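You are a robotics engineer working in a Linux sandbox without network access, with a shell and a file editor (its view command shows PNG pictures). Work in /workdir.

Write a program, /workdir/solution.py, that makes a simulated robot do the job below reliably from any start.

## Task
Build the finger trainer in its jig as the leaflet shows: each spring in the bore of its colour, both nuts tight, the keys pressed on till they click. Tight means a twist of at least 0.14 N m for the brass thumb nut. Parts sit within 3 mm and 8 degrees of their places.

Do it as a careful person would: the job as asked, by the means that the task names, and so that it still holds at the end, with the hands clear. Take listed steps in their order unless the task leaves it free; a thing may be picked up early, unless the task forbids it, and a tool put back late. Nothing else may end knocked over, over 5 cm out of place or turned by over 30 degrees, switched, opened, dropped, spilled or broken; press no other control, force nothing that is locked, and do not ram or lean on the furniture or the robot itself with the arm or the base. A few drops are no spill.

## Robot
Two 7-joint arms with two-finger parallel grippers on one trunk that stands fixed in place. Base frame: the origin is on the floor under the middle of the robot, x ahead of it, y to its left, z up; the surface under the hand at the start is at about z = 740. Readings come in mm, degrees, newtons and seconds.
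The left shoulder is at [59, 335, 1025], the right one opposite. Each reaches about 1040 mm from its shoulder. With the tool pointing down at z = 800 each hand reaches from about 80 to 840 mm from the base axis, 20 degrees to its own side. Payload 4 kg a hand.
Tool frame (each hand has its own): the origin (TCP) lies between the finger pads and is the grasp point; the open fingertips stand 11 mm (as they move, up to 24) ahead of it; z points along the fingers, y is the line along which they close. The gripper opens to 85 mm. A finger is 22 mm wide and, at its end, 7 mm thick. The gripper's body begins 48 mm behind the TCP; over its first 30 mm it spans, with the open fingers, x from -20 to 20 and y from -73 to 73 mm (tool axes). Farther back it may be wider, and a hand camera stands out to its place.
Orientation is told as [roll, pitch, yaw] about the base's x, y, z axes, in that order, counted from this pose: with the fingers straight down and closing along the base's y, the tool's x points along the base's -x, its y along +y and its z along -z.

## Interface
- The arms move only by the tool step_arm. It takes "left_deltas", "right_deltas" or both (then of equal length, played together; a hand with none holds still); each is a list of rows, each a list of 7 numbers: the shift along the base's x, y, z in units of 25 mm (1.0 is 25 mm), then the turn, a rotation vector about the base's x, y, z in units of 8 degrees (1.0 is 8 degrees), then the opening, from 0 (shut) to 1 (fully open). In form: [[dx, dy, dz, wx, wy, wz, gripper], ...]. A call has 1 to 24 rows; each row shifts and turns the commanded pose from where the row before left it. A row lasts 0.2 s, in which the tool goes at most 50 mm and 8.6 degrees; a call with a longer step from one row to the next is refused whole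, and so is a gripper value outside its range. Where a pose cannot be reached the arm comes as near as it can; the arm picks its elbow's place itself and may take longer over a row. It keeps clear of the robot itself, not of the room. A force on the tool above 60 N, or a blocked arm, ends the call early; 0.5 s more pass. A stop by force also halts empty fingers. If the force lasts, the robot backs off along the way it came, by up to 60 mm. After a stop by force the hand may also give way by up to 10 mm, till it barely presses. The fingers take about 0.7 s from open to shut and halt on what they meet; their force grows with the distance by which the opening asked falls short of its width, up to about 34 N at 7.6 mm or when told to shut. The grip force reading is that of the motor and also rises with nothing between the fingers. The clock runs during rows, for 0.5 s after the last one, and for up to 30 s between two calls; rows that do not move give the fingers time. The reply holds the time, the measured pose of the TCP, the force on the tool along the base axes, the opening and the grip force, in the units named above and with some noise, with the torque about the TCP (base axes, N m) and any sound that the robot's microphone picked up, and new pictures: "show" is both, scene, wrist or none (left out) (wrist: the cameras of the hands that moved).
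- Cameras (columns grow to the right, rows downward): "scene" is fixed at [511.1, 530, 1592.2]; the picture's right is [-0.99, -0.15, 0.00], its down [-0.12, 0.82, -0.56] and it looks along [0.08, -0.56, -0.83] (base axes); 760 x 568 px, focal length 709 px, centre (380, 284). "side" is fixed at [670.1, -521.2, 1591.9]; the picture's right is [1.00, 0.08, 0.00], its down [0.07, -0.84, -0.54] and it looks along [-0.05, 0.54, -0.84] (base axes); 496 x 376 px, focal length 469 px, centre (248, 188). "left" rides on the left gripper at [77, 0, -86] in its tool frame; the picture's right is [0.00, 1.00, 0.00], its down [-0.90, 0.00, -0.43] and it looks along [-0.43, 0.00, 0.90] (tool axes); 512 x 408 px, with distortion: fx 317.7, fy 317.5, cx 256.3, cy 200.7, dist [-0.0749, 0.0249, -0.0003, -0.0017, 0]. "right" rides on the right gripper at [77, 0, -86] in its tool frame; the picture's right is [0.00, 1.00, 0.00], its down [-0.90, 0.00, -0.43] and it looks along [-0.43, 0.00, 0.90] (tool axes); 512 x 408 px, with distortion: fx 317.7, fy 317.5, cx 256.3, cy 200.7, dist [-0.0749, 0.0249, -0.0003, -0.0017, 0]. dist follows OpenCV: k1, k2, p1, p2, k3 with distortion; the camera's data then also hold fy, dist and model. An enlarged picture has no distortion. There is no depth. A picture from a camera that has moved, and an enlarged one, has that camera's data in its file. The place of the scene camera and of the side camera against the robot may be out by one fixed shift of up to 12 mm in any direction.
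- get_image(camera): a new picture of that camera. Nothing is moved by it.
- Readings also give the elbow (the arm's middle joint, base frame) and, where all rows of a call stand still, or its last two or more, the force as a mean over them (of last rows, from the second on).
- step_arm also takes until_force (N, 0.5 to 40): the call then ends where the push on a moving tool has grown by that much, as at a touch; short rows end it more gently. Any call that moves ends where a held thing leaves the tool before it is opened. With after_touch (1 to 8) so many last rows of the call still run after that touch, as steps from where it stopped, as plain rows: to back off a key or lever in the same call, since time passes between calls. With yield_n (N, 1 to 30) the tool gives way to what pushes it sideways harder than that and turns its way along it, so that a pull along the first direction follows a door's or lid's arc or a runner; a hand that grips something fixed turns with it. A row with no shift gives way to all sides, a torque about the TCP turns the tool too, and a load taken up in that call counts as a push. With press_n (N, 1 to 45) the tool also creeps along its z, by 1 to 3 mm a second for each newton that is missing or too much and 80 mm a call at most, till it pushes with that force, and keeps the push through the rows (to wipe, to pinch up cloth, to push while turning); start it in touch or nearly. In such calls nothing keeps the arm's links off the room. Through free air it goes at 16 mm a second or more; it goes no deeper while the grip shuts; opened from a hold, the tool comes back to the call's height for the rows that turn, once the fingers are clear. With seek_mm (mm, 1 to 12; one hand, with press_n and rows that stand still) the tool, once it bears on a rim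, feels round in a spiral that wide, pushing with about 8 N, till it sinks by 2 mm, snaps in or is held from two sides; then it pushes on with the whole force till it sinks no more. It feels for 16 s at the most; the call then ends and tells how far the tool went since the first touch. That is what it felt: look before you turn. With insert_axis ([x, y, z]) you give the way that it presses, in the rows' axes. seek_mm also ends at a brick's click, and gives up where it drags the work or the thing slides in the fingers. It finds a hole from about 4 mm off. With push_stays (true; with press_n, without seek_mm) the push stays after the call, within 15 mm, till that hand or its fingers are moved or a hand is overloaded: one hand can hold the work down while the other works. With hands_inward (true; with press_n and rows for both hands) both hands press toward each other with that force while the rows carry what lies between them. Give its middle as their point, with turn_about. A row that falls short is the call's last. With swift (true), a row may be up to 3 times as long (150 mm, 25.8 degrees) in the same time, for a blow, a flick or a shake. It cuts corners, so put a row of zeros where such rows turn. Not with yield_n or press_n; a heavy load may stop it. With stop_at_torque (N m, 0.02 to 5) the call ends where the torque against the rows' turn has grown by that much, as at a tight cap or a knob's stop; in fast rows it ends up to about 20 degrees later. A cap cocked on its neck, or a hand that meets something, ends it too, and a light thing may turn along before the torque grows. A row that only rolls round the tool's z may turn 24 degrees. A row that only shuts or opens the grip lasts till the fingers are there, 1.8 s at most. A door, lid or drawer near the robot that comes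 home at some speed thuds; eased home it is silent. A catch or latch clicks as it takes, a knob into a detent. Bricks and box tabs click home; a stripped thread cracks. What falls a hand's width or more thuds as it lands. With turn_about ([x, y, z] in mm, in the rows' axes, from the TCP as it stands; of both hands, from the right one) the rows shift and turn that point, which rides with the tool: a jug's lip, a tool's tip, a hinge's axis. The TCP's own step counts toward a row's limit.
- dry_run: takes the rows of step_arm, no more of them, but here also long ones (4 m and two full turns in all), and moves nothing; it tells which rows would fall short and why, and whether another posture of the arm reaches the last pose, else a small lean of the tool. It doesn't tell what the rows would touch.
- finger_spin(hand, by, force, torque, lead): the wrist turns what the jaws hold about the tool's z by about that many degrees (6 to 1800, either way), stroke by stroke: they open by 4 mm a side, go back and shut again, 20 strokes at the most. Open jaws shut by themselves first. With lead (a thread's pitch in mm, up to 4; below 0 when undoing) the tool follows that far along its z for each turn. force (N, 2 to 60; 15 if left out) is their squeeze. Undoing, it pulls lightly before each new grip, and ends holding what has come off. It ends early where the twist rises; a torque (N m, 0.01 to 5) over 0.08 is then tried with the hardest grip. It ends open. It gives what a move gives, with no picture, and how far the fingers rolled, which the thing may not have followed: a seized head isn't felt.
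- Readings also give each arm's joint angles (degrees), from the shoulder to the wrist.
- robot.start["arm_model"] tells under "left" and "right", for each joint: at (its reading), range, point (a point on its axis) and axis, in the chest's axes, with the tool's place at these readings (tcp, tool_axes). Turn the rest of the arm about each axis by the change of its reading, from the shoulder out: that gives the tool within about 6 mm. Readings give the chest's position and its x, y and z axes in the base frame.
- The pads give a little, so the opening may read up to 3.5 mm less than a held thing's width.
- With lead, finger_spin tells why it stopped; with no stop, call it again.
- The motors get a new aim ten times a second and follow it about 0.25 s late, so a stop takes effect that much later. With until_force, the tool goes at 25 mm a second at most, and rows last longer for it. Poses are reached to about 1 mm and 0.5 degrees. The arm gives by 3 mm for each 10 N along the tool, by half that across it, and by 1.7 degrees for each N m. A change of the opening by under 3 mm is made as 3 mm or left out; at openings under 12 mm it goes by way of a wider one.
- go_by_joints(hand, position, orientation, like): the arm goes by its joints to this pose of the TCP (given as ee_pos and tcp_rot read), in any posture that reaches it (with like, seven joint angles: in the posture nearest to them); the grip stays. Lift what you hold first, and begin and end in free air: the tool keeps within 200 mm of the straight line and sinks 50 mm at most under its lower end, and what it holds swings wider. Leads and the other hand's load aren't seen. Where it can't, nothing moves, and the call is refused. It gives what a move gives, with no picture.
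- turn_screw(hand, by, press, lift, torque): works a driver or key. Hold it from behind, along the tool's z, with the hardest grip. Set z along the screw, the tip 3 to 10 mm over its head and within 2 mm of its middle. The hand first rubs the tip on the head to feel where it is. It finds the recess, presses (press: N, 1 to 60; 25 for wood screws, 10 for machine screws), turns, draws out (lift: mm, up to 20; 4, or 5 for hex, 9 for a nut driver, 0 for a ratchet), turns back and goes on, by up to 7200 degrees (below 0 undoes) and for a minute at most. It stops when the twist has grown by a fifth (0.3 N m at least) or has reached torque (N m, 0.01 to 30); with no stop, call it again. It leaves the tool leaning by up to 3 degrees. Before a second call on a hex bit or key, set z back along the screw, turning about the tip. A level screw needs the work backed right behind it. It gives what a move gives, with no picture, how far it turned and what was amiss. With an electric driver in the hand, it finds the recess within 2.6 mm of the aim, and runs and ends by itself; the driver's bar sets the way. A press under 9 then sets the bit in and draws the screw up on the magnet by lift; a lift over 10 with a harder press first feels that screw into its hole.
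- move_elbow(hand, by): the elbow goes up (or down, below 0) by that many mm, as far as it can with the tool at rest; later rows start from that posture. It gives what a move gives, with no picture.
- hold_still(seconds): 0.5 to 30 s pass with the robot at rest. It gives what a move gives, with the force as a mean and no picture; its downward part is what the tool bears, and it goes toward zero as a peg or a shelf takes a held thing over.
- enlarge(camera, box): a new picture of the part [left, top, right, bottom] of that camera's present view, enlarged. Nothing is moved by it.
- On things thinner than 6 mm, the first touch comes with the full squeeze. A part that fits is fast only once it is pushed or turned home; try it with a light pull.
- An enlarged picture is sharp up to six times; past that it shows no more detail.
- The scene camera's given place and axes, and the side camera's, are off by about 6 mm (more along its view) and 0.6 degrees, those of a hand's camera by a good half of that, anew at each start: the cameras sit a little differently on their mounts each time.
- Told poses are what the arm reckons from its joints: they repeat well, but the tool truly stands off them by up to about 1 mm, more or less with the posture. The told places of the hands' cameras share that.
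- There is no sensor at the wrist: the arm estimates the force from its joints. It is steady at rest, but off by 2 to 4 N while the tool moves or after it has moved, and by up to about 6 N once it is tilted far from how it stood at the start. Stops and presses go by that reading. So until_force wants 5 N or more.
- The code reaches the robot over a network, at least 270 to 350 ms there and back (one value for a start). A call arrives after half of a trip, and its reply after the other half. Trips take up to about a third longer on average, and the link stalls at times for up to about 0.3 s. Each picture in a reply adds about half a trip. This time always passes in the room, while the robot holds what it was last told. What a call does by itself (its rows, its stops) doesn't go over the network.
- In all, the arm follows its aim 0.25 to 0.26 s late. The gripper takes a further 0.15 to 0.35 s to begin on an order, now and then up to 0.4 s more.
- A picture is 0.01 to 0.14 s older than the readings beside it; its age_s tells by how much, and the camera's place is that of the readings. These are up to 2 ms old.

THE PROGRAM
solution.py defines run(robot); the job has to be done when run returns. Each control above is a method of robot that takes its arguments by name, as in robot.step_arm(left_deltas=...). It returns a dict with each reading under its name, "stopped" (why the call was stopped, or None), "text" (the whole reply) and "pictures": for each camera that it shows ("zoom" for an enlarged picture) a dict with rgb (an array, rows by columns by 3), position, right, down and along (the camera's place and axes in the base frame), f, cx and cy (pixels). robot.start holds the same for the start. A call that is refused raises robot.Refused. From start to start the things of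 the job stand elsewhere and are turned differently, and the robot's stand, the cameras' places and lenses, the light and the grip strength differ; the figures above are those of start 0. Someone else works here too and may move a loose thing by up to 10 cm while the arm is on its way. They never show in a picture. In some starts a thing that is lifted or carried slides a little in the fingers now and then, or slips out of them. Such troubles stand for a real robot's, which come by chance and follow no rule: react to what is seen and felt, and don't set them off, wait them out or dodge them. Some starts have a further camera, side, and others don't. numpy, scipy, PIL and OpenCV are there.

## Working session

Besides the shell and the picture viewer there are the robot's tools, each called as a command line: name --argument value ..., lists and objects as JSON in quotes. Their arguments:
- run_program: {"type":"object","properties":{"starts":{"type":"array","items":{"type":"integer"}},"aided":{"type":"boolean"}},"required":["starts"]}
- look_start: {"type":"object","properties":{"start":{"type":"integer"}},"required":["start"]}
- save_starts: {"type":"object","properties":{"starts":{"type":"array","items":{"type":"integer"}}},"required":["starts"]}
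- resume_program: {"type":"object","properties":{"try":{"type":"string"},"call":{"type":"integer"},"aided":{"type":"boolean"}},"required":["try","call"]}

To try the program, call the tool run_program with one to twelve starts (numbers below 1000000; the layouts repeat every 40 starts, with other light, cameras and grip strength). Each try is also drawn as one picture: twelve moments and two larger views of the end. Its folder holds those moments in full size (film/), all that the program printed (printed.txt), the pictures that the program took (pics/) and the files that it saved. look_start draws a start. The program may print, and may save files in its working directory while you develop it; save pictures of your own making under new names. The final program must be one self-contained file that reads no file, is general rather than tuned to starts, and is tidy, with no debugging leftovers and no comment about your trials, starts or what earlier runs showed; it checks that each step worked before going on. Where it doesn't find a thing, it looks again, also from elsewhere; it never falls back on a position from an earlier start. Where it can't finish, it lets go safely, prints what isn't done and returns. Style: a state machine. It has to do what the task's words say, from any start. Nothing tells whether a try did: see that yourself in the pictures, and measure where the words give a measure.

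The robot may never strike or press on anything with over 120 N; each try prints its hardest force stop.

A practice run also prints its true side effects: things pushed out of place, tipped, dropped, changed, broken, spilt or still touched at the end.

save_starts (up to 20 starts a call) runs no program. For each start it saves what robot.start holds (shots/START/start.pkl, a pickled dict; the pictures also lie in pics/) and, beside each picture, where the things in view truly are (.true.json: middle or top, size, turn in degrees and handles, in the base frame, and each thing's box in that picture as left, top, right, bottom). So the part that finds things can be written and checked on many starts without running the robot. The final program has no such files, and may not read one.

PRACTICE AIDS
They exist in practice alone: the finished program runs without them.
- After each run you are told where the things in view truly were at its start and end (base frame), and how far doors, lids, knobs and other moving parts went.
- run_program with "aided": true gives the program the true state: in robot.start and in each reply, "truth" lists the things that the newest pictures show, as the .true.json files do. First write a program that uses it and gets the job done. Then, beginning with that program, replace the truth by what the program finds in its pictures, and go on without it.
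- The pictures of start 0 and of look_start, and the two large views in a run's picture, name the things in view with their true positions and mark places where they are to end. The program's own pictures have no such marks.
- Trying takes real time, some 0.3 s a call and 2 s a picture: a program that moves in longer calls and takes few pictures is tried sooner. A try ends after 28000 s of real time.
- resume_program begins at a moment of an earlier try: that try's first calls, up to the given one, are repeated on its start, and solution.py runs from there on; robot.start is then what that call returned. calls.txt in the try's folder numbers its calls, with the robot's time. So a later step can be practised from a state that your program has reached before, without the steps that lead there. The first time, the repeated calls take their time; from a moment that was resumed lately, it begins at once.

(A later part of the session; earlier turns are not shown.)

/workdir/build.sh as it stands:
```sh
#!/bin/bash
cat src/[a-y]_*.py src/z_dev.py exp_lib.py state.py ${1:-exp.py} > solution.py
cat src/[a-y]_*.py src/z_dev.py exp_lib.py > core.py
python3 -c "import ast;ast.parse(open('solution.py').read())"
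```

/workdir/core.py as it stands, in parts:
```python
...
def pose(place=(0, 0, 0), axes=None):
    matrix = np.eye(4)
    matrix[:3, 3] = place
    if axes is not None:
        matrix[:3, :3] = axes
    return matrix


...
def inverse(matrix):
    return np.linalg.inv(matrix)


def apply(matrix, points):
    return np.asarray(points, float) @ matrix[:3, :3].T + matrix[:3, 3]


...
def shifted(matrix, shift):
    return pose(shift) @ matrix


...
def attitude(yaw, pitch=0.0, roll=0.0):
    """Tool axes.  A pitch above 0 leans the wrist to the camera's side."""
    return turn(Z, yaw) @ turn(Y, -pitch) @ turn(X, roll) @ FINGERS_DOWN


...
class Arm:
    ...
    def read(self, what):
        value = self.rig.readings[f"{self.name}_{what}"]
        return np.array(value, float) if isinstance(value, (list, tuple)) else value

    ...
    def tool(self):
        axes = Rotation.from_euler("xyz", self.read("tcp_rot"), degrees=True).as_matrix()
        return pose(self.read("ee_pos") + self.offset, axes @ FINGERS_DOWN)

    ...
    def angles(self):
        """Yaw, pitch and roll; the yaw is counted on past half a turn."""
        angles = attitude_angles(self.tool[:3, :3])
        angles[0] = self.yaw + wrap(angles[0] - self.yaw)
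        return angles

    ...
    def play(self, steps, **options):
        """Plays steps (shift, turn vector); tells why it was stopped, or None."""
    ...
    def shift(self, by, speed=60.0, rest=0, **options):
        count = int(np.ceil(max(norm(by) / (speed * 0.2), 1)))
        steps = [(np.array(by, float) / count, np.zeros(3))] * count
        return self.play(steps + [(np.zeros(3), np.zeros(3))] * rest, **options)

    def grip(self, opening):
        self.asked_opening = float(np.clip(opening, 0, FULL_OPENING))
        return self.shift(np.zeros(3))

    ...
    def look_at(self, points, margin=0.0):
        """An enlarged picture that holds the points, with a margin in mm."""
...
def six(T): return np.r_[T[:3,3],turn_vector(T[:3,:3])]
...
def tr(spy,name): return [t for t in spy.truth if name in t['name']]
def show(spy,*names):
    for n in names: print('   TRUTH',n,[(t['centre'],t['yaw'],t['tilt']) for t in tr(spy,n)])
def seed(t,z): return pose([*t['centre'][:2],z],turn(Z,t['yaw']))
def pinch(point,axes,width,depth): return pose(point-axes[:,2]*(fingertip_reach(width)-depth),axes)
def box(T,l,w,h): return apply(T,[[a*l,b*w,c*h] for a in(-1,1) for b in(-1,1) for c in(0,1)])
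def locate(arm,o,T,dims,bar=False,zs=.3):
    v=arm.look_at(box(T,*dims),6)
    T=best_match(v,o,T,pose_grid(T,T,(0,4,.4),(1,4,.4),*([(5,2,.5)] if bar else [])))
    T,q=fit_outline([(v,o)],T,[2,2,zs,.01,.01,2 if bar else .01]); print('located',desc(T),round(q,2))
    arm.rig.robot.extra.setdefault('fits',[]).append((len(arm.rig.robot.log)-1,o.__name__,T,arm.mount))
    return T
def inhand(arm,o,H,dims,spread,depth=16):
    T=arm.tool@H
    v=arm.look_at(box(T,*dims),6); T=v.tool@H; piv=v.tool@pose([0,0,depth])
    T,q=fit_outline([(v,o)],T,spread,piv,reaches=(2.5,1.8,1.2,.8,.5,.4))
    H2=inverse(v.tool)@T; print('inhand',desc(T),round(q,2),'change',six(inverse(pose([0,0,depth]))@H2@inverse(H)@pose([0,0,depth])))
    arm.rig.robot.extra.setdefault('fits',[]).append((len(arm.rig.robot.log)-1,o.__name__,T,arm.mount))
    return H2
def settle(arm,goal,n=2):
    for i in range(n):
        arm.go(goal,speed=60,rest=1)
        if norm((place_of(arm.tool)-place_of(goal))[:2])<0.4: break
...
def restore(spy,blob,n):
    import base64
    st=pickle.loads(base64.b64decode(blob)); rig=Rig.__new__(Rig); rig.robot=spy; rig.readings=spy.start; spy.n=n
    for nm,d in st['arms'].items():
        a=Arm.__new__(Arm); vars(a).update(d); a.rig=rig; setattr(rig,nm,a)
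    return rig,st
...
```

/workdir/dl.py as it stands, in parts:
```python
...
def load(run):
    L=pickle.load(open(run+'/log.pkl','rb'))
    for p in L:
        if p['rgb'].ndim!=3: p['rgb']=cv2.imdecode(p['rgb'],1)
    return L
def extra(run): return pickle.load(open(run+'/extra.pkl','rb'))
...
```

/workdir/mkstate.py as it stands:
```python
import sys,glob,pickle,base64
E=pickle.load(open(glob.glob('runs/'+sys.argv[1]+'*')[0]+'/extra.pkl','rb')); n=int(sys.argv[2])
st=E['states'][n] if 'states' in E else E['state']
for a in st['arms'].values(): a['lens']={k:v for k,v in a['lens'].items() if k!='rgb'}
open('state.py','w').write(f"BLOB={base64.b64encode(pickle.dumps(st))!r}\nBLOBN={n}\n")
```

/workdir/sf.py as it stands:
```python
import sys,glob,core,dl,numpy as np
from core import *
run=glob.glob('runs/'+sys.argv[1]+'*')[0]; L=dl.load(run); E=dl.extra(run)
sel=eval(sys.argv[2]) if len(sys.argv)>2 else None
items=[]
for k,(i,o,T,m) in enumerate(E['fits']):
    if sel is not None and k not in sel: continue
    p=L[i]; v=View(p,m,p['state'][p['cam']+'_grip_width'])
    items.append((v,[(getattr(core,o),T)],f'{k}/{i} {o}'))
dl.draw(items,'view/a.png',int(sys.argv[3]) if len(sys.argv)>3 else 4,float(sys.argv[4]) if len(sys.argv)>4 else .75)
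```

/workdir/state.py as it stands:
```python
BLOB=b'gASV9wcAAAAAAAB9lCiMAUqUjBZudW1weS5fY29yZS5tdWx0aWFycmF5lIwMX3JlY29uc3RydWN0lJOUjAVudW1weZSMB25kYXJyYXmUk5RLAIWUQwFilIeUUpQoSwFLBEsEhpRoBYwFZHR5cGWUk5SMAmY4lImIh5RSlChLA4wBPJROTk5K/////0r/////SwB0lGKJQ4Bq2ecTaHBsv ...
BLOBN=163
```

resume_program --try "runs/010_start0" --call 163 --aided true

```text
start 0: the program ran to its end; ended at 587 s after 25 calls; force stops 0; side effects: none; picture: runs/011_start0/film.png
truly, at the start (base frame, mm): black trainer frame middle [807.0, 170.0, 775.0], turned -91.0 degrees; silver guide plate middle [797.0, -35.0, 755.0], turned -79.0 degrees; yellow spring middle [628.0, 204.0, 776.0], turned -74.0 degrees; white plunger middle [549.0, 286.0, 765.0], turned -74.0 degrees; red spring middle [601.0, 300.0, 776.0], turned -74.0 degrees; white plunger middle [562.0, 238.0, 765.0], turned -74.0 degrees; green spring middle [642.0, 156.0, 776.0], turned -74.0 degrees; white plunger middle [576.0, 190.0, 765.0], turned -74.0 degrees; blue spring middle [614.0, 252.0, 776.0], turned -74.0 degrees; white plunger middle [590.0, 141.0, 765.0], turned -74.0 degrees; teal finger key middle [596.0, -106.0, 747.0], turned -119.0 degrees; teal finger key middle [558.0, -187.0, 747.0], turned -97.0 degrees; teal finger key middle [665.0, -162.0, 747.0], turned -90.0 degrees; teal finger key middle [787.0, -161.0, 747.0], turned -117.0 degrees; brass thumb nut middle [769.0, -230.0, 752.0], turned -82.0 degrees; brass thumb nut middle [739.0, -288.0, 752.0], turned -107.0 degrees
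truly, at the end (base frame, mm): black trainer frame middle [700.0, 0.0, 785.0], turned -89.0 degrees; silver guide plate middle [700.0, 0.0, 806.0], turned -89.0 degrees; yellow spring middle [699.0, 33.0, 778.0], turned -73.0 degrees; white plunger middle [700.0, 33.0, 807.0], turned -74.0 degrees; red spring middle [700.0, 11.0, 778.0], turned -73.0 degrees; white plunger middle [700.0, 11.0, 807.0], turned -73.0 degrees; green spring middle [700.0, -11.0, 778.0], turned -71.0 degrees; white plunger middle [701.0, -11.0, 807.0], turned -74.0 degrees; blue spring middle [700.0, -33.0, 778.0], turned -73.0 degrees; white plunger middle [701.0, -33.0, 807.0], turned -76.0 degrees; teal finger key middle [596.0, -106.0, 747.0], turned -119.0 degrees; teal finger key middle [558.0, -187.0, 747.0], turned -97.0 degrees; teal finger key middle [665.0, -162.0, 747.0], turned -90.0 degrees; teal finger key middle [787.0, -161.0, 747.0], turned -117.0 degrees; brass thumb nut middle [769.0, -230.0, 752.0], turned -82.0 degrees; brass thumb nut middle [701.0, -66.0, 821.0], turned 4.0 degrees
, 13.1, 30.8, -11.5, 84.9, -109.2]
right_elbow: [407.9, -168.9, 1198.9]
chest position: [0.0, 0.2, 1024.7]
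chest axes: [[1.0, 0.0, 0.0], [0.0, 1.0, 0.0], [0.0, 0.0, 1.0]]
fingers rolled: 360.0
strokes: 3
   TRUTH nut [([769.0, -230.0, 752.0], -82.0, 0), ([700.0, -66.0, 825.0], -113.0, 0)]
   TRUTH frame [([700.0, 0.0, 785.0], -90.0, 0)]
   TRUTH plate [([700.0, 1.0, 806.0], -90.0, 0)]
  #183 466.7 r finger_spin  {'by': 1440, 'lead': 0.8, 'force': 15, 'torque': 0.2} -> [699.8, -65.6, 856.4] [0.1, 0.6, 39.4] F[0.4, 0.9, 1.0] w27.6 g0.0  fingers rolled: 770.0 | strokes: 5
   TRUTH nut [([769.0, -230.0, 752.0], -82.0, 0), ([699.0, -67.0, 824.0], -163.0, 0)]
   TRUTH frame [([700.0, -1.0, 785.0], -90.0, 0)]
   TRUTH plate [([701.0, 0.0, 806.0], -90.0, 0)]
  #185 538.0 r finger_spin  {'by': 1440, 'lead': 0.8, 'force': 15, 'torque': 0.2} -> [700.8, -64.9, 855.4] [0.8, 0.7, 39.0] F[-1.0, -0.2, -0.9] w26.8 g0.1  fingers rolled: 900.0 | strokes: 6
   TRUTH nut [([769.0, -230.0, 752.0], -82.0, 0), ([700.0, -66.0, 822.0], 17.0, 0)]
   TRUTH frame [([700.0, 0.0, 785.0], -90.0, 0)]
   TRUTH plate [([701.0, 0.0, 806.0], -90.0, 0)]
  #187 586.5 r finger_spin  {'by': 1440, 'lead': 0.8, 'force': 15, 'torque': 0.2} -> [701.0, -65.7, 855.1] [-0.3, -1.2, -154.4] F[-0.3, -0.6, 0.1] w27.6 g0.1 the twist at the wrist rose to the torque asked for fingers rolled: 361.0 | strokes: 5 | stopped: the twist at the wrist rose to the torque asked for
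   TRUTH nut [([769.0, -230.0, 752.0], -82.0, 0), ([701.0, -66.0, 821.0], 4.0, 0)]
   TRUTH frame [([700.0, 0.0, 785.0], -89.0, 0)]
   TRUTH plate [([700.0, 0.0, 806.0], -89.0, 0)]
time: 586.5
left_ee_pos: [545.1, 129.6, 860.5]
left_tcp_rot: [-0.4, -35.0, -24.7]
left_contact_force: [-0.7, -2.5, 1.4]
left_mean force: [-0.66, -2.49, 1.39]
left_ft_torque: [0.43, -0.17, 0.27]
left_grip_width: 85.1
left_grip_force: 0.2
left_joint angles: [-1.2, 32.8, -30.0, 122.9, 122.2, 14.7, 66.1]
left_elbow: [285.0, 341.0, 1380.0]
right_ee_pos: [701.0, -65.7, 855.1]
right_tcp_rot: [-0.3, -1.2, -154.4]
right_contact_force: [-0.3, -0.6, 0.1]
right_mean force: [-0.17, -0.76, -0.01]
right_ft_torque: [0.03, -0.17, -0.17]
right_grip_width: 27.6
right_grip_force: 0.1
right_joint angles: [21.8, 66.9, -2.0, 27.9, 1.6, 86.5, 2.9]
right_elbow: [420.9, -191.1, 1190.0]
chest position: [0.0, 0.2, 1024.7]
chest axes: [[1.0, 0.0, 0.0], [0.0, 1.0, 0.0], [0.0, 0.0, 1.0]]
fingers rolled: 361.0
strokes: 5
stopped: the twist at the wrist rose to the torque asked for
CHECKPOINT 188
```

```bash
cd /workdir; grep -v -E "^(left|right|chest|time)" runs/011_start0/printed.txt | cut -c1-250 | head -32;  python3 sf.py 011 None 4 0.75; python3 lm.py 011 obs -c 4 -s 0.75 -r -o view/b.png; cat > cat2.py <<'E'
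import cv2,numpy as np
a=cv2.imread('view/a.png');b=cv2.imread('view/b.png');w=min(a.shape[1],b.shape[1]);cv2.imwrite('view/a.png',np.vstack([a[:,:w],b[:,:w]]))
E
python3 cat2.py
```

```text
  #164 360.8 r  3x [13.8  6.1 19.9]  -> [699.9, -19.3, 899.4] [-0.2, 17.8, -90.0] F[-0.7, -3.0, -0.1] w33.2 g0.0  
located [701.52   1.22 803.47] yaw -89.92 axis [-0.  0.] 0.54
  #166 365.2 r  14x [  38.9 -268.5  -88.7]  -> [739.0, -288.2, 810.0] [0.2, 0.1, -90.0] F[-0.4, -0.1, -0.1] w33.2 g0.1  
located [ 739.31 -287.53  740.57] yaw -107.00 axis [ 0. -0.] 1.0
  #168 367.3 r  4x [  0.1   0.9 -26.3]  -> [738.8, -287.1, 784.3] [-0.1, 0.0, -90.0] F[-0.8, -0.3, -0.3] w33.6 g0.2  
  #169 368.6 r  2x [ 0.3 -0.2 -0.6]  -> [739.9, -287.0, 783.2] [-0.1, 0.0, -90.0] F[-0.2, -0.9, -0.2] w33.2 g0.0  
  #170 369.8 r  2x [-0.8 -0.3 -7.5] {'until_force': 8} -> [738.8, -287.2, 776.0] [-0.2, 0.0, -90.0] F[-0.6, -1.1, -0.3] w33.2 g0.1  
  #171 371.2 r  1x [0. 0. 0.]  -> [738.8, -287.1, 776.4] [-0.1, 0.0, -90.0] F[-0.4, -0.7, 0.4] w17.7 g33.9  
  #172 374.1 r  10x [  0.   0. 110.]  -> [738.1, -286.8, 886.2] [-0.1, 0.0, -90.0] F[1.0, -0.5, -0.8] w17.7 g34.1  
  #173 377.1 r  10x [-37.  222.5 -23.9]  -> [701.7, -65.2, 861.3] [-0.2, 0.0, -90.0] F[0.2, -0.8, -1.1] w17.7 g34.1  
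inhand [701.85 -66.22 826.2 ] yaw -107.08 axis [ 0.1  -0.72] 0.98 change [-0.9  -0.37 -0.18  0.07  0.66  0.  ]
   TRUTH nut [([769.0, -230.0, 752.0], -82.0, 0), ([702.0, -66.0, 837.0], -113.0, 1)]
H [  -0.89    0.02   35.53   26.51 -177.37   -0.11]
  #176 379.5 r  2x [-0.2  1.9 -2.2]  -> [701.9, -62.9, 859.4] [0.0, -0.7, -90.1] F[0.5, 0.0, -1.7] w17.7 g33.9  
  #177 380.7 r  2x [-0.4 -0.4 -0.3]  -> [701.1, -63.2, 859.6] [0.0, -0.7, -90.1] F[0.8, 0.1, -0.4] w17.7 g33.4  
  #178 382.4 r  6x [  0.   0. -14.] {'until_force': 6} -> [700.8, -63.4, 853.6] [-0.1, -0.9, -90.0] F[-0.2, -0.3, -4.0] w17.7 g33.5 stopped in row 5 (right hand): the force on the tool changed by as much as was asked; the commanded pose now lies on t
err [ 0.47 -0.58 -2.5   0.   -0.25 -0.  ]
   TRUTH nut [([769.0, -230.0, 752.0], -82.0, 0), ([701.0, -65.0, 830.0], -113.0, 1)]
  #180 384.5 r  3x [0. 0. 0.]  -> [701.0, -63.5, 854.1] [-0.2, -0.8, -90.1] F[-0.7, 0.2, -4.2] w17.7 g34.3  
CHECKPOINT 180
  #181 406.8 r finger_spin  {'by': 360, 'lead': 0.8, 'force': 15, 'torque': 0.2} -> [700.3, -64.6, 857.8] [0.2, 0.6, 89.8] F[-0.4, -0.1, -0.4] w27.6 g0.0  fingers rolled: 360.0 | strokes: 3
fingers rolled: 360.0
strokes: 3
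   TRUTH nut [([769.0, -230.0, 752.0], -82.0, 0), ([700.0, -66.0, 825.0], -113.0, 0)]
   TRUTH frame [([700.0, 0.0, 785.0], -90.0, 0)]
   TRUTH plate [([700.0, 1.0, 806.0], -90.0, 0)]
  #183 466.7 r finger_spin  {'by': 1440, 'lead': 0.8, 'force': 15, 'torque': 0.2} -> [699.8, -65.6, 856.4] [0.1, 0.6, 39.4] F[0.4, 0.9, 1.0] w27.6 g0.0  fingers rolled: 770.0 | strokes: 5
   TRUTH nut [([769.0, -230.0, 752.0], -82.0, 0), ([699.0, -67.0, 824.0], -163.0, 0)]
   TRUTH frame [([700.0, -1.0, 785.0], -90.0, 0)]
   TRUTH plate [([701.0, 0.0, 806.0], -90.0, 0)]
  #185 538.0 r finger_spin  {'by': 1440, 'lead': 0.8, 'force': 15, 'torque': 0.2} -> [700.8, -64.9, 855.4] [0.8, 0.7, 39.0] F[-1.0, -0.2, -0.9] w26.8 g0.1  fingers rolled: 900.0 | strokes: 6
   TRUTH nut [([769.0, -230.0, 752.0], -82.0, 0), ([700.0, -66.0, 822.0], 17.0, 0)]
[3, 4, 5, 6, 7, 8]
```

View /workdir/view/a.png

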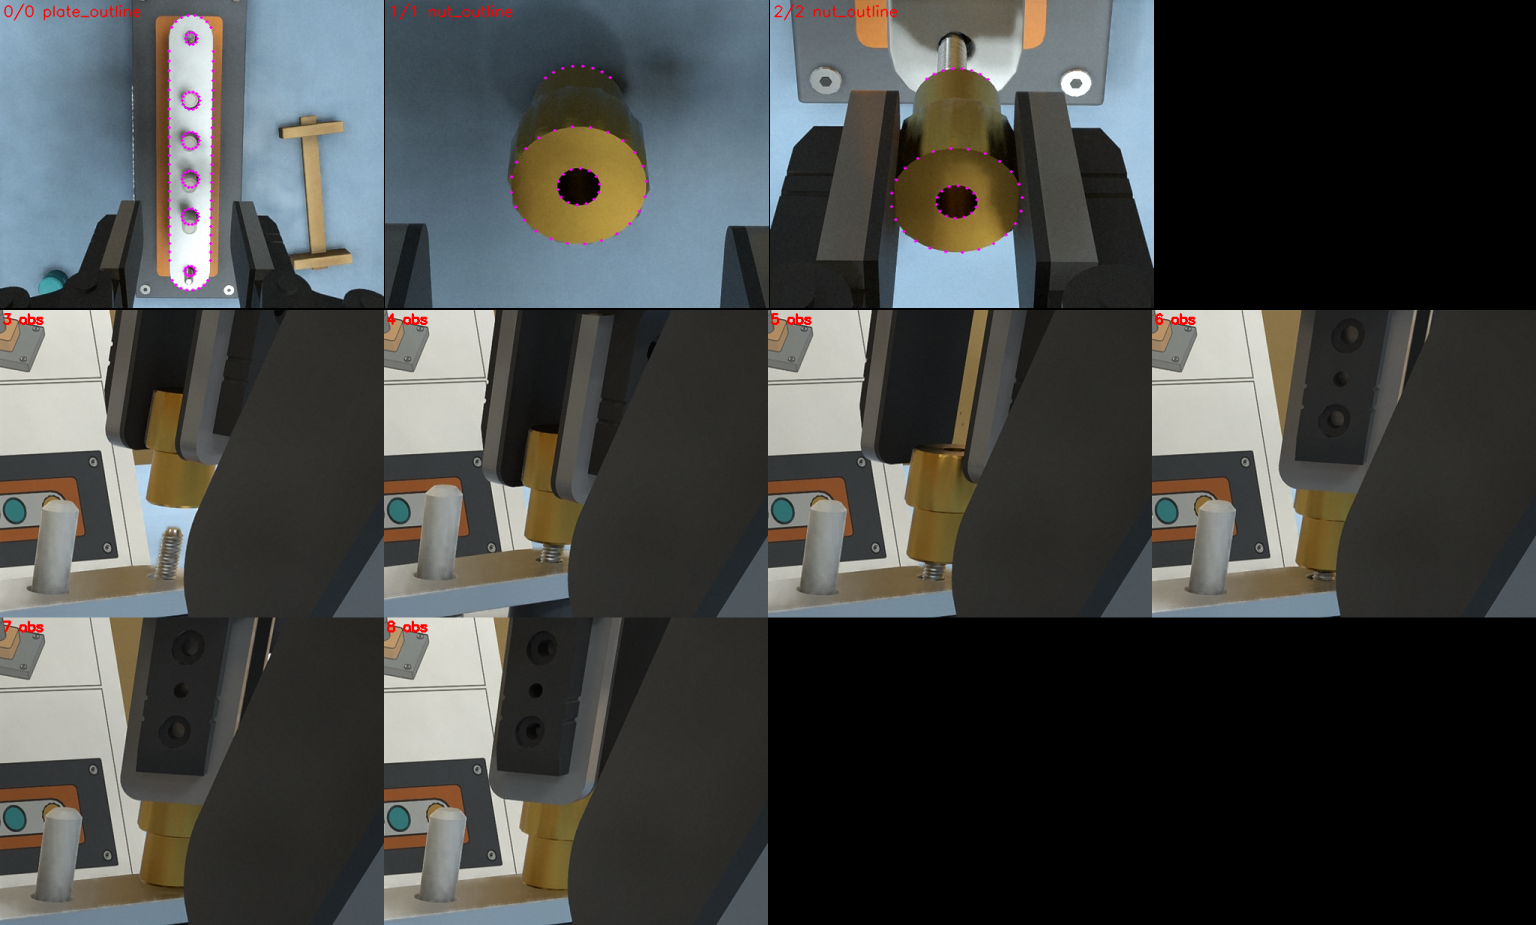

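```bash
cd /workdir && python3 - <<'E'
import pickle
E=pickle.load(open('runs/011_start0/extra.pkl','rb')); E['states'][187]=E['states'][188]; pickle.dump(E,open('runs/011_start0/extra.pkl','wb'))
E
python3 mkstate.py 011 187; tail -3 runs/011_start0/calls.txt
cat > exp.py <<'E'
def go(spy):
    rig,st=restore(spy,BLOB,BLOBN); L,R=rig.left,rig.right; J,F=st['J'],st['F']
    def obs(O,P,m,tag='obs'):
        spy.tag=tag; O.look_at(P,m); spy.tag='own'
    spy.tag='own'
    R.yaw=-154; R.asked_opening=28
    R.shift([0,0,50])
    L.go(pose([545,110,850],attitude(-25,38)))
    R.go(pose([700,-20,900],attitude(-90,-18)),rest=1)
    P=locate(R,plate_outline,shifted(F,[0,0,53]),(78,12,6),True,.3)
    A=attitude(-90,-18)
    for t,x in zip(sorted(tr(spy,'key'),key=lambda t:t['centre'][0])[:2],(-33,-11)):
        K=seed(t,J[2,3]-10); R.asked_opening=34
        G=pinch(apply(K,[0,0,5]),A,19,0)
        R.go(shifted(G,[0,0,130]),shifted(G,[0,0,35]),rest=1)
        K=locate(R,key_outline,K,(9,9,14))
        G=pinch(apply(K,[0,0,5]),A,19,0)
        R.go(shifted(G,[0,0,8]));R.go(G,speed=30,until_force=8)
        R.grip(0); H=inverse(R.tool)@K; R.shift([0,0,120])
        B=pose(apply(P,[x,0,25]),K[:3,:3])
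        R.go(shifted(B,[0,0,30])@inverse(H),shifted(B,[0,0,6])@inverse(H),rest=1)
        H=inhand(R,key_outline,H,(9,9,14),[1,.4,1,.5,2,.01]); obs(L,box(B,9,9,14),16); show(spy,'key')
        settle(R,shifted(B,[0,0,3])@inverse(H))
        R.shift([0,0,-16],speed=12,until_force=6); print('err',six(inverse(B)@R.tool@H)); obs(L,box(B,9,9,14),16); show(spy,'key','plunger')
        for i in range(8):
            R.shift([0,0,-2],rest=2); print('err',six(inverse(B)@R.tool@H)); show(spy,'key')
            if 'click' in rig.readings['text'] or abs(R.read('contact_force')[2])>42: break
        obs(L,box(B,9,9,14),16); show(spy,'key','plunger')
        R.go(R.tool,rest=1); R.grip(30); R.shift([0,0,50]); obs(L,box(B,9,9,14),16); show(spy,'key','plunger')
    N=pose(apply(P,[66,0,6])); R.asked_opening=28
    G=pinch(apply(N,[0,0,13]),attitude(-60),19,0)
    R.go(shifted(G,[0,0,60])); settle(R,shifted(G,[0,0,15])); R.go(G,speed=30,until_force=8); R.grip(0)
    spy.verbose=False
    for d in [0,0]+[3]*6+[-4]*28:
        R.play([(np.zeros(3),np.array([0,0,d]))]+[(np.zeros(3),np.zeros(3))]*2)
        print(d,R.angles().round(1),R.read('ft_torque'),R.read('contact_force'),[t['yaw'] for t in tr(spy,'nut')],tr(spy,'frame')[0]['yaw'],[l for l in rig.readings['text'].split('\n') if 'sound' in l or 'heard' in l])
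        obs(L,box(N,9,9,14),16,'tq') if spy.n%1==0 else 0
E
./build.sh
```

```text
186 538.4 s enlarge
187 586.5 s finger_spin
188 586.8 s enlarge
```

resume_program --try "runs/011_start0" --call 187 --aided true

```text
start 0: the program ran to its end; ended at 742 s after 132 calls; force stops 0; side effects: trainer nut1 is still touched; picture: runs/012_start0/film.png
truly, at the start (base frame, mm): black trainer frame middle [807.0, 170.0, 775.0], turned -91.0 degrees; silver guide plate middle [797.0, -35.0, 755.0], turned -79.0 degrees; yellow spring middle [628.0, 204.0, 776.0], turned -74.0 degrees; white plunger middle [549.0, 286.0, 765.0], turned -74.0 degrees; red spring middle [601.0, 300.0, 776.0], turned -74.0 degrees; white plunger middle [562.0, 238.0, 765.0], turned -74.0 degrees; green spring middle [642.0, 156.0, 776.0], turned -74.0 degrees; white plunger middle [576.0, 190.0, 765.0], turned -74.0 degrees; blue spring middle [614.0, 252.0, 776.0], turned -74.0 degrees; white plunger middle [590.0, 141.0, 765.0], turned -74.0 degrees; teal finger key middle [596.0, -106.0, 747.0], turned -119.0 degrees; teal finger key middle [558.0, -187.0, 747.0], turned -97.0 degrees; teal finger key middle [665.0, -162.0, 747.0], turned -90.0 degrees; teal finger key middle [787.0, -161.0, 747.0], turned -117.0 degrees; brass thumb nut middle [769.0, -230.0, 752.0], turned -82.0 degrees; brass thumb nut middle [739.0, -288.0, 752.0], turned -107.0 degrees
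truly, at the end (base frame, mm): black trainer frame middle [700.0, -1.0, 785.0], turned -91.0 degrees; silver guide plate middle [700.0, 0.0, 806.0], turned -91.0 degrees; yellow spring middle [700.0, 33.0, 778.0], turned -74.0 degrees; white plunger middle [700.0, 33.0, 807.0], turned -75.0 degrees; red spring middle [700.0, 11.0, 778.0], turned -74.0 degrees; white plunger middle [700.0, 11.0, 807.0], turned -74.0 degrees; green spring middle [700.0, -11.0, 778.0], turned -73.0 degrees; white plunger middle [700.0, -11.0, 807.0], turned -75.0 degrees; blue spring middle [700.0, -33.0, 778.0], turned -74.0 degrees; white plunger middle [700.0, -33.0, 807.0], turned -77.0 degrees; teal finger key middle [700.0, 11.0, 827.0], turned -120.0 degrees; teal finger key middle [700.0, 33.0, 827.0], turned -98.0 degrees; teal finger key middle [665.0, -162.0, 747.0], turned -90.0 degrees; teal finger key middle [787.0, -161.0, 747.0], turned -117.0 degrees; brass thumb nut middle [769.0, -230.0, 752.0], turned -82.0 degrees; brass thumb nut middle [699.0, -67.0, 821.0], turned -9.0 degrees
[]
3 [-45.2   0.4   0.2] [ 0.18  0.   -0.21] [-0.4 -1.4  1.5] [-82.0, 19.0] -89.0 []
3 [-42.3   0.4   0.2] [ 0.27 -0.09 -0.12] [-1.1 -1.2  0.6] [-82.0, 22.0] -89.0 []
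-4 [-46.    0.3   0.1] [ 0.39 -0.21  0.02] [-1.5 -2.6  1.9] [-82.0, 20.0] -90.0 []
-4 [-50.2   0.3   0.1] [ 0.13 -0.24  0.09] [-2.1 -0.2 -0.1] [-82.0, 17.0] -90.0 []
-4 [-54.    0.2  -0.1] [ 0.45 -0.14 -0.02] [-1.7 -3.2  0.1] [-82.0, 14.0] -90.0 []
-4 [-57.8   0.2  -0.1] [0.08 0.07 0.06] [-0.3 -0.6  0.3] [-82.0, 10.0] -91.0 []
-4 [-62.1   0.3   0. ] [0.12 0.17 0.12] [-0.8 -1.1  1.5] [-82.0, 7.0] -91.0 []
-4 [-65.9   0.3   0.1] [-0.02  0.06  0.  ] [-1.9 -0.6  0.1] [-82.0, 4.0] -91.0 []
-4 [-69.8   0.3   0. ] [ 0.16  0.   -0.01] [-0.3 -1.9 -0.1] [-82.0, 0.0] -91.0 []
-4 [-73.8   0.3  -0.2] [ 0.23 -0.06  0.19] [-2.2 -2.3  2.1] [-82.0, -3.0] -91.0 []
-4 [-77.8   0.4  -0.1] [0.26 0.16 0.14] [-0.7 -2.8 -0.8] [-82.0, -5.0] -91.0 []
-4 [-82.    0.5  -0.2] [ 0.16 -0.23  0.18] [-1.9 -2.8  0. ] [-82.0, -6.0] -91.0 []
-4 [-85.5   0.5  -0.1] [ 0.05 -0.06  0.08] [-2.2 -0.5 -0.9] [-82.0, -6.0] -91.0 []
-4 [-90.    0.4  -0.1] [0.06 0.13 0.05] [-0.3 -0.4  0.4] [-82.0, -6.0] -91.0 []
-4 [-94.    0.4  -0.1] [ 0.13 -0.06  0.13] [-0.9 -0.6  0.8] [-82.0, -6.0] -91.0 []
-4 [-98.    0.3   0.1] [0.04 0.11 0.04] [-0.3  0.4  0.8] [-82.0, -7.0] -91.0 []
-4 [-101.9    0.4   -0.1] [ 0.25  0.26 -0.05] [-0.2 -2.   1.4] [-82.0, -7.0] -90.0 []
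-4 [-106.2    0.4   -0.1] [ 0.12 -0.07  0.01] [-0.5  0.2  0.4] [-82.0, -6.0] -90.0 []
-4 [-110.1    0.4   -0.1] [ 0.39  0.01 -0.03] [ 0.9 -3.1  0.5] [-82.0, -6.0] -90.0 []
-4 [-114.2    0.3   -0.1] [ 0.    0.   -0.03] [0.6 0.6 1. ] [-82.0, -6.0] -90.0 []
-4 [-117.9    0.3   -0.1] [ 0.   -0.1   0.08] [-1.4 -0.7  0.7] [-82.0, -6.0] -90.0 []
-4 [-122.     0.1   -0.1] [0.16 0.07 0.02] [-0.4 -0.6  1. ] [-82.0, -7.0] -91.0 []
-4 [-125.7    0.2   -0.2] [0.01 0.11 0.16] [-1.3  1.8 -1.1] [-82.0, -7.0] -91.0 []
-4 [-129.7    0.4    0. ] [-0.01  0.08  0.13] [0.5 0.3 1.4] [-82.0, -8.0] -91.0 []
-4 [-133.7    0.4   -0.1] [ 0.04 -0.03  0.13] [-1.3 -0.7 -0.5] [-82.0, -8.0] -91.0 []
-4 [-138.1    0.4   -0.1] [ 0.31 -0.07  0.12] [-0.7 -1.8 -0.3] [-82.0, -8.0] -91.0 []
-4 [-141.9    0.4   -0.2] [0.12 0.01 0.17] [ 0.2 -1.  -0.6] [-82.0, -9.0] -91.0 []
-4 [-146.     0.4   -0.2] [ 0.11 -0.11  0.23] [ 0.  -0.7  1.1] [-82.0, -9.0] -91.0 []
-4 [-150.     0.4   -0.2] [ 0.37 -0.19  0.1 ] [-0.7 -1.2  0.5] [-82.0, -9.0] -91.0 []
-4 [-154.3    0.4   -0.2] [ 0.27 -0.07 -0.13] [ 0.1 -0.4  1.4] [-82.0, -9.0] -91.0 []
```

```bash
cd /workdir; cut -c1-330 runs/012_start0/printed.txt | grep -v "TRUTH plunger" | sed -e 's/the commanded pose now.*//' | head -110 | grep -v "^   TRUTH key" ;  python3 sf.py 012 None 4 0.75; python3 lm.py 012 obs -c 4 -s 0.75 -r -o view/b.png; python3 cat2.py
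```

```text
  #188 588.3 r  5x [ 0.  0. 50.]  -> [700.4, -65.3, 905.4] [-0.3, -1.2, -154.4] F[0.5, -0.9, -0.4] w27.6 g0.0  
  #189 589.4 l  1x [ -0.5 -19.9 -10.8]  -> [544.8, 109.3, 850.0] [0.1, -37.8, -25.1] F[-1.0, -1.1, 1.3] w85.1 g0.0  
  #190 592.6 r  12x [-0.6 45.4 -4.9]  -> [699.5, -20.2, 900.6] [0.1, 18.0, -89.9] F[0.6, -1.5, 1.8] w27.6 g0.1  
located [700.45   0.43 803.3 ] yaw -89.53 axis [-0.  0.] 0.61
  #192 596.7 r  13x [-141.7 -174.   -97.1]  -> [557.8, -193.8, 803.2] [0.0, 17.9, -89.9] F[-0.5, -0.6, -0.1] w33.6 g0.0  
located [ 558.69 -186.92  740.73] yaw -97.00 axis [-0. -0.] 0.98
  #194 598.2 r  1x [  0.7  -0.3 -26.5]  -> [558.0, -194.2, 776.8] [0.1, 17.9, -89.9] F[0.8, -1.2, -1.3] w33.6 g0.1  
  #195 599.6 r  2x [ 0.5  0.1 -8.1] {'until_force': 8} -> [558.9, -195.2, 768.5] [0.1, 17.9, -90.0] F[0.7, -0.6, 0.5] w33.6 g0.0  
  #196 601.0 r  1x [0. 0. 0.]  -> [558.9, -195.2, 768.7] [0.1, 17.9, -90.0] F[0.7, -0.5, 0.9] w18.8 g33.8  
  #197 603.9 r  10x [  0.   0. 120.]  -> [559.2, -194.9, 889.1] [-0.4, 18.3, -90.1] F[1.0, -1.8, -1.3] w18.8 g33.4  
  #198 606.9 r  11x [141.2 220.1 -26.8]  -> [700.5, 25.9, 861.7] [0.4, 17.7, -89.9] F[-0.5, -0.2, 0.1] w18.8 g33.8  
inhand [700.71  34.1  834.22] yaw -97.09 axis [-0.4  -0.81] 0.95 change [-0.05  0.39 -0.33 -0.07  0.96  0.  ]
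  #201 609.1 r  2x [-0.5 -0.3 -2.7]  -> [700.0, 25.0, 859.0] [-0.1, 17.2, -90.1] F[-0.6, -1.0, 0.5] w18.8 g33.9  
  #202 610.4 r  2x [0.  0.6 0. ]  -> [699.8, 26.1, 858.8] [0.0, 16.7, -90.1] F[0.4, -0.5, 1.1] w18.8 g34.2  
  #203 612.6 r  7x [  0.   0. -16.] {'until_force': 6} -> [700.8, 26.3, 853.6] [0.3, 17.0, -90.0] F[0.9, -0.5, 1.1] w18.8 g33.4 stopped in row 7 (right hand): the force on the tool changed by as much as was asked; 
err [-0.88  0.82 -2.44  0.25  0.09 -0.08]
  #205 614.5 r  3x [ 0.  0. -2.]  -> [700.3, 26.4, 853.5] [-0.1, 17.0, -90.1] F[0.9, -1.5, 3.5] w18.8 g33.7  
err [-0.89  0.12 -2.54 -0.13  0.04 -0.06]
  #206 615.9 r  3x [ 0.  0. -2.]  -> [700.7, 26.8, 853.5] [0.0, 17.1, -90.1] F[0.8, -1.8, 5.5] w18.8 g33.2  
err [-1.39  0.51 -2.52 -0.04  0.15 -0.09]
  #207 617.3 r  3x [ 0.  0. -2.]  -> [700.6, 26.3, 853.4] [0.1, 17.2, -90.1] F[0.4, -1.6, 5.9] w18.8 g34.1  
err [-0.94  0.52 -2.61  0.04  0.26 -0.12]
  #208 618.7 r  3x [ 0.  0. -2.]  -> [701.0, 26.7, 853.1] [0.2, 17.3, -90.0] F[-0.4, -1.3, 7.2] w18.8 g33.7  
err [-1.44  0.9  -2.9   0.12  0.37 -0.05]
  #209 620.1 r  3x [ 0.  0. -2.]  -> [701.1, 26.3, 849.8] [0.1, 17.2, -90.0] F[0.5, -0.8, 6.6] w18.8 g33.9  heard: snap
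err [-1.    1.   -6.21  0.04  0.26 -0.02]
  #210 621.6 r  3x [ 0.  0. -2.]  -> [701.0, 26.8, 848.9] [0.2, 17.2, -90.0] F[-0.3, -1.4, 8.4] w18.8 g33.8  
err [-1.49  0.89 -7.11  0.13  0.27 -0.05]
  #211 623.0 r  3x [ 0.  0. -2.]  -> [700.7, 26.6, 848.8] [0.3, 17.3, -90.0] F[0.4, -1.7, 10.2] w18.8 g34.0  
err [-1.31  0.66 -7.19  0.22  0.39 -0.08]
  #212 624.5 r  3x [ 0.  0. -2.]  -> [701.2, 26.6, 848.8] [0.3, 17.4, -90.0] F[-0.9, -1.0, 12.9] w18.8 g33.6  
err [-1.42  1.15 -7.18  0.2   0.48 -0.08]
  #214 626.2 r  2x [0. 0. 0.]  -> [701.3, 26.6, 848.8] [0.3, 17.4, -90.0] F[-1.0, -0.9, 12.8] w18.8 g33.7  
  #215 628.1 r  1x [0. 0. 0.]  -> [701.9, 26.4, 848.6] [0.2, 17.4, -90.0] F[0.8, -0.5, 0.2] w30.0 g0.1  
  #216 630.1 r  5x [ 0.  0. 50.]  -> [699.6, 25.8, 888.1] [-0.1, 16.5, -90.1] F[-1.0, -0.3, -0.4] w30.0 g0.1  
  #218 633.7 r  11x [-103.8 -139.   -84.6]  -> [595.8, -113.0, 802.7] [0.0, 18.1, -90.1] F[0.5, -1.8, 0.0] w34.0 g0.1  
located [ 596.93 -106.32  740.73] yaw -119.00 axis [ 0. -0.] 0.98
  #220 635.2 r  1x [  1.   -0.5 -26. ]  -> [597.2, -113.5, 777.1] [0.1, 18.1, -90.1] F[-0.9, -1.3, -1.9] w34.0 g0.1  
  #221 636.4 r  2x [-0.4 -0.  -8.4] {'until_force': 8} -> [596.8, -113.7, 768.5] [0.0, 18.1, -90.1] F[-0.8, -0.7, 0.2] w34.0 g0.1  
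  #222 638.1 r  1x [0. 0. 0.]  -> [596.8, -113.7, 768.5] [0.1, 18.1, -89.6] F[1.0, -0.9, 0.1] w18.8 g33.3  
  #223 640.9 r  10x [  0.   0. 120.]  -> [596.8, -114.0, 888.8] [0.1, 18.1, -89.6] F[0.0, -0.2, -0.6] w18.8 g33.8  
  #224 643.3 r  8x [103.4 118.1 -26.7]  -> [699.6, 4.4, 861.3] [0.0, 18.1, -89.6] F[-0.6, -0.3, -0.8] w18.8 g33.9  
inhand [699.62  12.2  834.16] yaw -119.01 axis [ 0.02 -1.45] 0.91 change [ 0.08  0.04 -0.21 -0.02  1.39 -0.  ]
  #227 645.6 r  2x [ 0.6  0.  -2.3]  -> [700.1, 4.4, 858.8] [0.2, 16.8, -89.6] F[0.9, -1.3, -0.7] w18.8 g34.0  
  #228 647.8 r  7x [  0.   0. -16.] {'until_force': 6} -> [700.6, 4.8, 853.6] [0.2, 16.8, -89.6] F[0.0, -1.2, -1.0] w18.8 g33.5 stopped in row 7 (right hand): the force on the tool changed by as much as was asked; 
err [-0.61  0.19 -2.35  0.05  0.14 -0.03]
  #230 649.7 r  3x [ 0.  0. -2.]  -> [700.2, 4.8, 853.3] [0.3, 16.9, -89.5] F[0.6, -1.8, 1.6] w18.8 g33.9  
err [-0.48 -0.15 -2.63  0.09  0.27  0.04]
  #231 651.1 r  3x [ 0.  0. -2.]  -> [700.6, 4.3, 853.2] [0.4, 17.0, -89.5] F[-0.6, -0.2, 2.6] w18.8 g34.0  
err [-0.3   0.46 -2.72  0.12  0.41  0.01]
  #232 652.5 r  3x [ 0.  0. -2.]  -> [700.5, 4.6, 853.1] [0.5, 17.1, -89.5] F[-0.3, -1.2, 5.1] w18.8 g33.7  
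err [-0.58  0.25 -2.81  0.16  0.54 -0.02]
  #233 654.0 r  3x [ 0.  0. -2.]  -> [701.7, 5.1, 852.8] [0.4, 16.9, -89.5] F[-1.2, -2.0, 8.1] w18.8 g33.9  
err [-1.49  1.06 -3.13  0.17  0.32  0.01]
  #234 655.4 r  3x [ 0.  0. -2.]  -> [701.7, 5.2, 849.3] [0.4, 16.8, -89.6] F[-0.7, -2.5, 7.6] w18.8 g34.0  heard: snap
err [-1.54  1.05 -6.65  0.22  0.23 -0.09]
  #235 656.8 r  3x [ 0.  0. -2.]  -> [701.8, 4.9, 848.7] [0.4, 16.8, -89.6] F[-1.7, -1.6, 8.5] w18.8 g33.6  
err [-1.33  1.28 -7.25  0.22  0.23 -0.09]
  #236 658.2 r  3x [ 0.  0. -2.]  -> [701.5, 4.7, 848.6] [0.5, 17.0, -89.5] F[-1.9, -1.2, 10.7] w18.8 g33.4  
err [-1.11  1.1  -7.32  0.21  0.45 -0.02]
  #237 659.6 r  3x [ 0.  0. -2.]  -> [701.9, 5.0, 848.6] [0.6, 17.0, -89.5] F[-2.2, -1.0, 12.2] w18.8 g33.9  
err [-1.59  1.35 -7.32  0.29  0.5  -0.05]
  #239 661.3 r  2x [0. 0. 0.]  -> [702.0, 5.0, 848.6] [0.6, 17.0, -89.5] F[-2.1, -0.9, 12.1] w18.8 g33.7  
  #240 663.2 r  1x [0. 0. 0.]  -> [701.7, 4.8, 848.6] [0.6, 17.0, -89.5] F[-1.7, 0.2, -1.1] w29.6 g0.1  
  #241 665.0 r  5x [ 0.  0. 50.]  -> [699.9, 4.8, 887.8] [0.2, 16.5, -89.6] F[1.0, -2.6, -0.7] w29.6 g0.1  
  #243 667.6 r  6x [  0.9 -70.2  18.7]  -> [701.9, -66.3, 905.9] [-0.1, 0.2, -60.5] F[0.6, -0.1, 0.5] w29.6 g0.1  
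  #244 669.4 r  5x [ -1.1   0.9 -44.4]  -> [700.2, -65.3, 861.3] [0.2, 0.0, -59.5] F[-2.0, -1.5, -0.2] w29.6 g0.0  
  #245 670.6 r  2x [ 0.6 -0.1  0.2]  -> [701.2, -65.2, 861.3] [-0.2, 0.2, -60.0] F[0.0, 0.2, -0.9] w29.6 g0.0  
  #246 672.1 r  3x [ -0.4  -0.2 -14.8] {'until_force': 8} -> [700.1, -65.4, 847.3] [0.2, -0.3, -60.1] F[0.4, -0.6, 0.4] w29.6 g0.1  
  #247 673.7 r  1x [0. 0. 0.]  -> [700.3, -65.6, 847.1] [0.2, -0.3, -60.2] F[0.7, -0.5, 0.3] w18.1 g33.8  
0 [-60.2   0.3   0.2] [ 0.13  0.01 -0.14] [ 0.6 -0.8  0.4] [-82.0, 4.0] -90.0 []
0 [-60.2   0.3   0.2] [ 0.11  0.01 -0.12] [ 0.6 -0.8  0.1] [-82.0, 4.0] -90.0 []
3 [-57.5   0.3   0.2] [-0.09  0.05 -0.22] [1.  0.2 0.1] [-82.0, 6.0] -89.0 []
3 [-54.4   0.3   0.2] [ 0.11 -0.15 -0.13] [-0.9 -0.9  0.3] [-82.0, 9.0] -89.0 []
3 [-51.4   0.3   0.2] [-0.04  0.08 -0.15] [ 0.3  0.9 -0.5] [-82.0, 13.0] -89.0 []
3 [-48.4   0.4   0.2] [ 0.53  0.05 -0.15] [ 0.2 -2.8 -0.6] [-82.0, 16.0] -89.0 []
3 [-45.2   0.4   0.2] [ 0.18  0.   -0.21] [-0.4 -1.4  1.5] [-82.0, 19.0] -89.0 []
3 [-42.3   0.4   0.2] [ 0.27 -0.09 -0.12] [-1.1 -1.2  0.6] [-82.0, 22.0] -89.0 []
-4 [-46.    0.3   0.1] [ 0.39 -0.21  0.02] [-1.5 -2.6  1.9] [-82.0, 20.0] -90.0 []
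-4 [-50.2   0.3   0.1] [ 0.13 -0.24  0.09] [-2.1 -0.2 -0.1] [-82.0, 17.0] -90.0 []
-4 [-54.    0.2  -0.1] [ 0.45 -0.14 -0.02] [-1.7 -3.2  0.1] [-82.0, 14.0] -90.0 []
-4 [-57.8   0.2  -0.1] [0.08 0.07 0.06] [-0.3 -0.6  0.3] [-82.0, 10.0] -91.0 []
-4 [-62.1   0.3   0. ] [0.12 0.17 0.12] [-0.8 -1.1  1.5] [-82.0, 7.0] -91.0 []
-4 [-65.9   0.3   0.1] [-0.02  0.06  0.  ] [-1.9 -0.6  0.1] [-82.0, 4.0] -91.0 []
-4 [-69.8   0.3   0. ] [ 0.16  0.   -0.01] [-0.3 -1.9 -0.1] [-82.0, 0.0] -91.0 []
-4 [-73.8   0.3  -0.2] [ 0.23 -0.06  0.19] [-2.2 -2.3  2.1] [-82.0, -3.0] -91.0 []
[3, 4, 5, 6, 9, 10, 11, 12]
```

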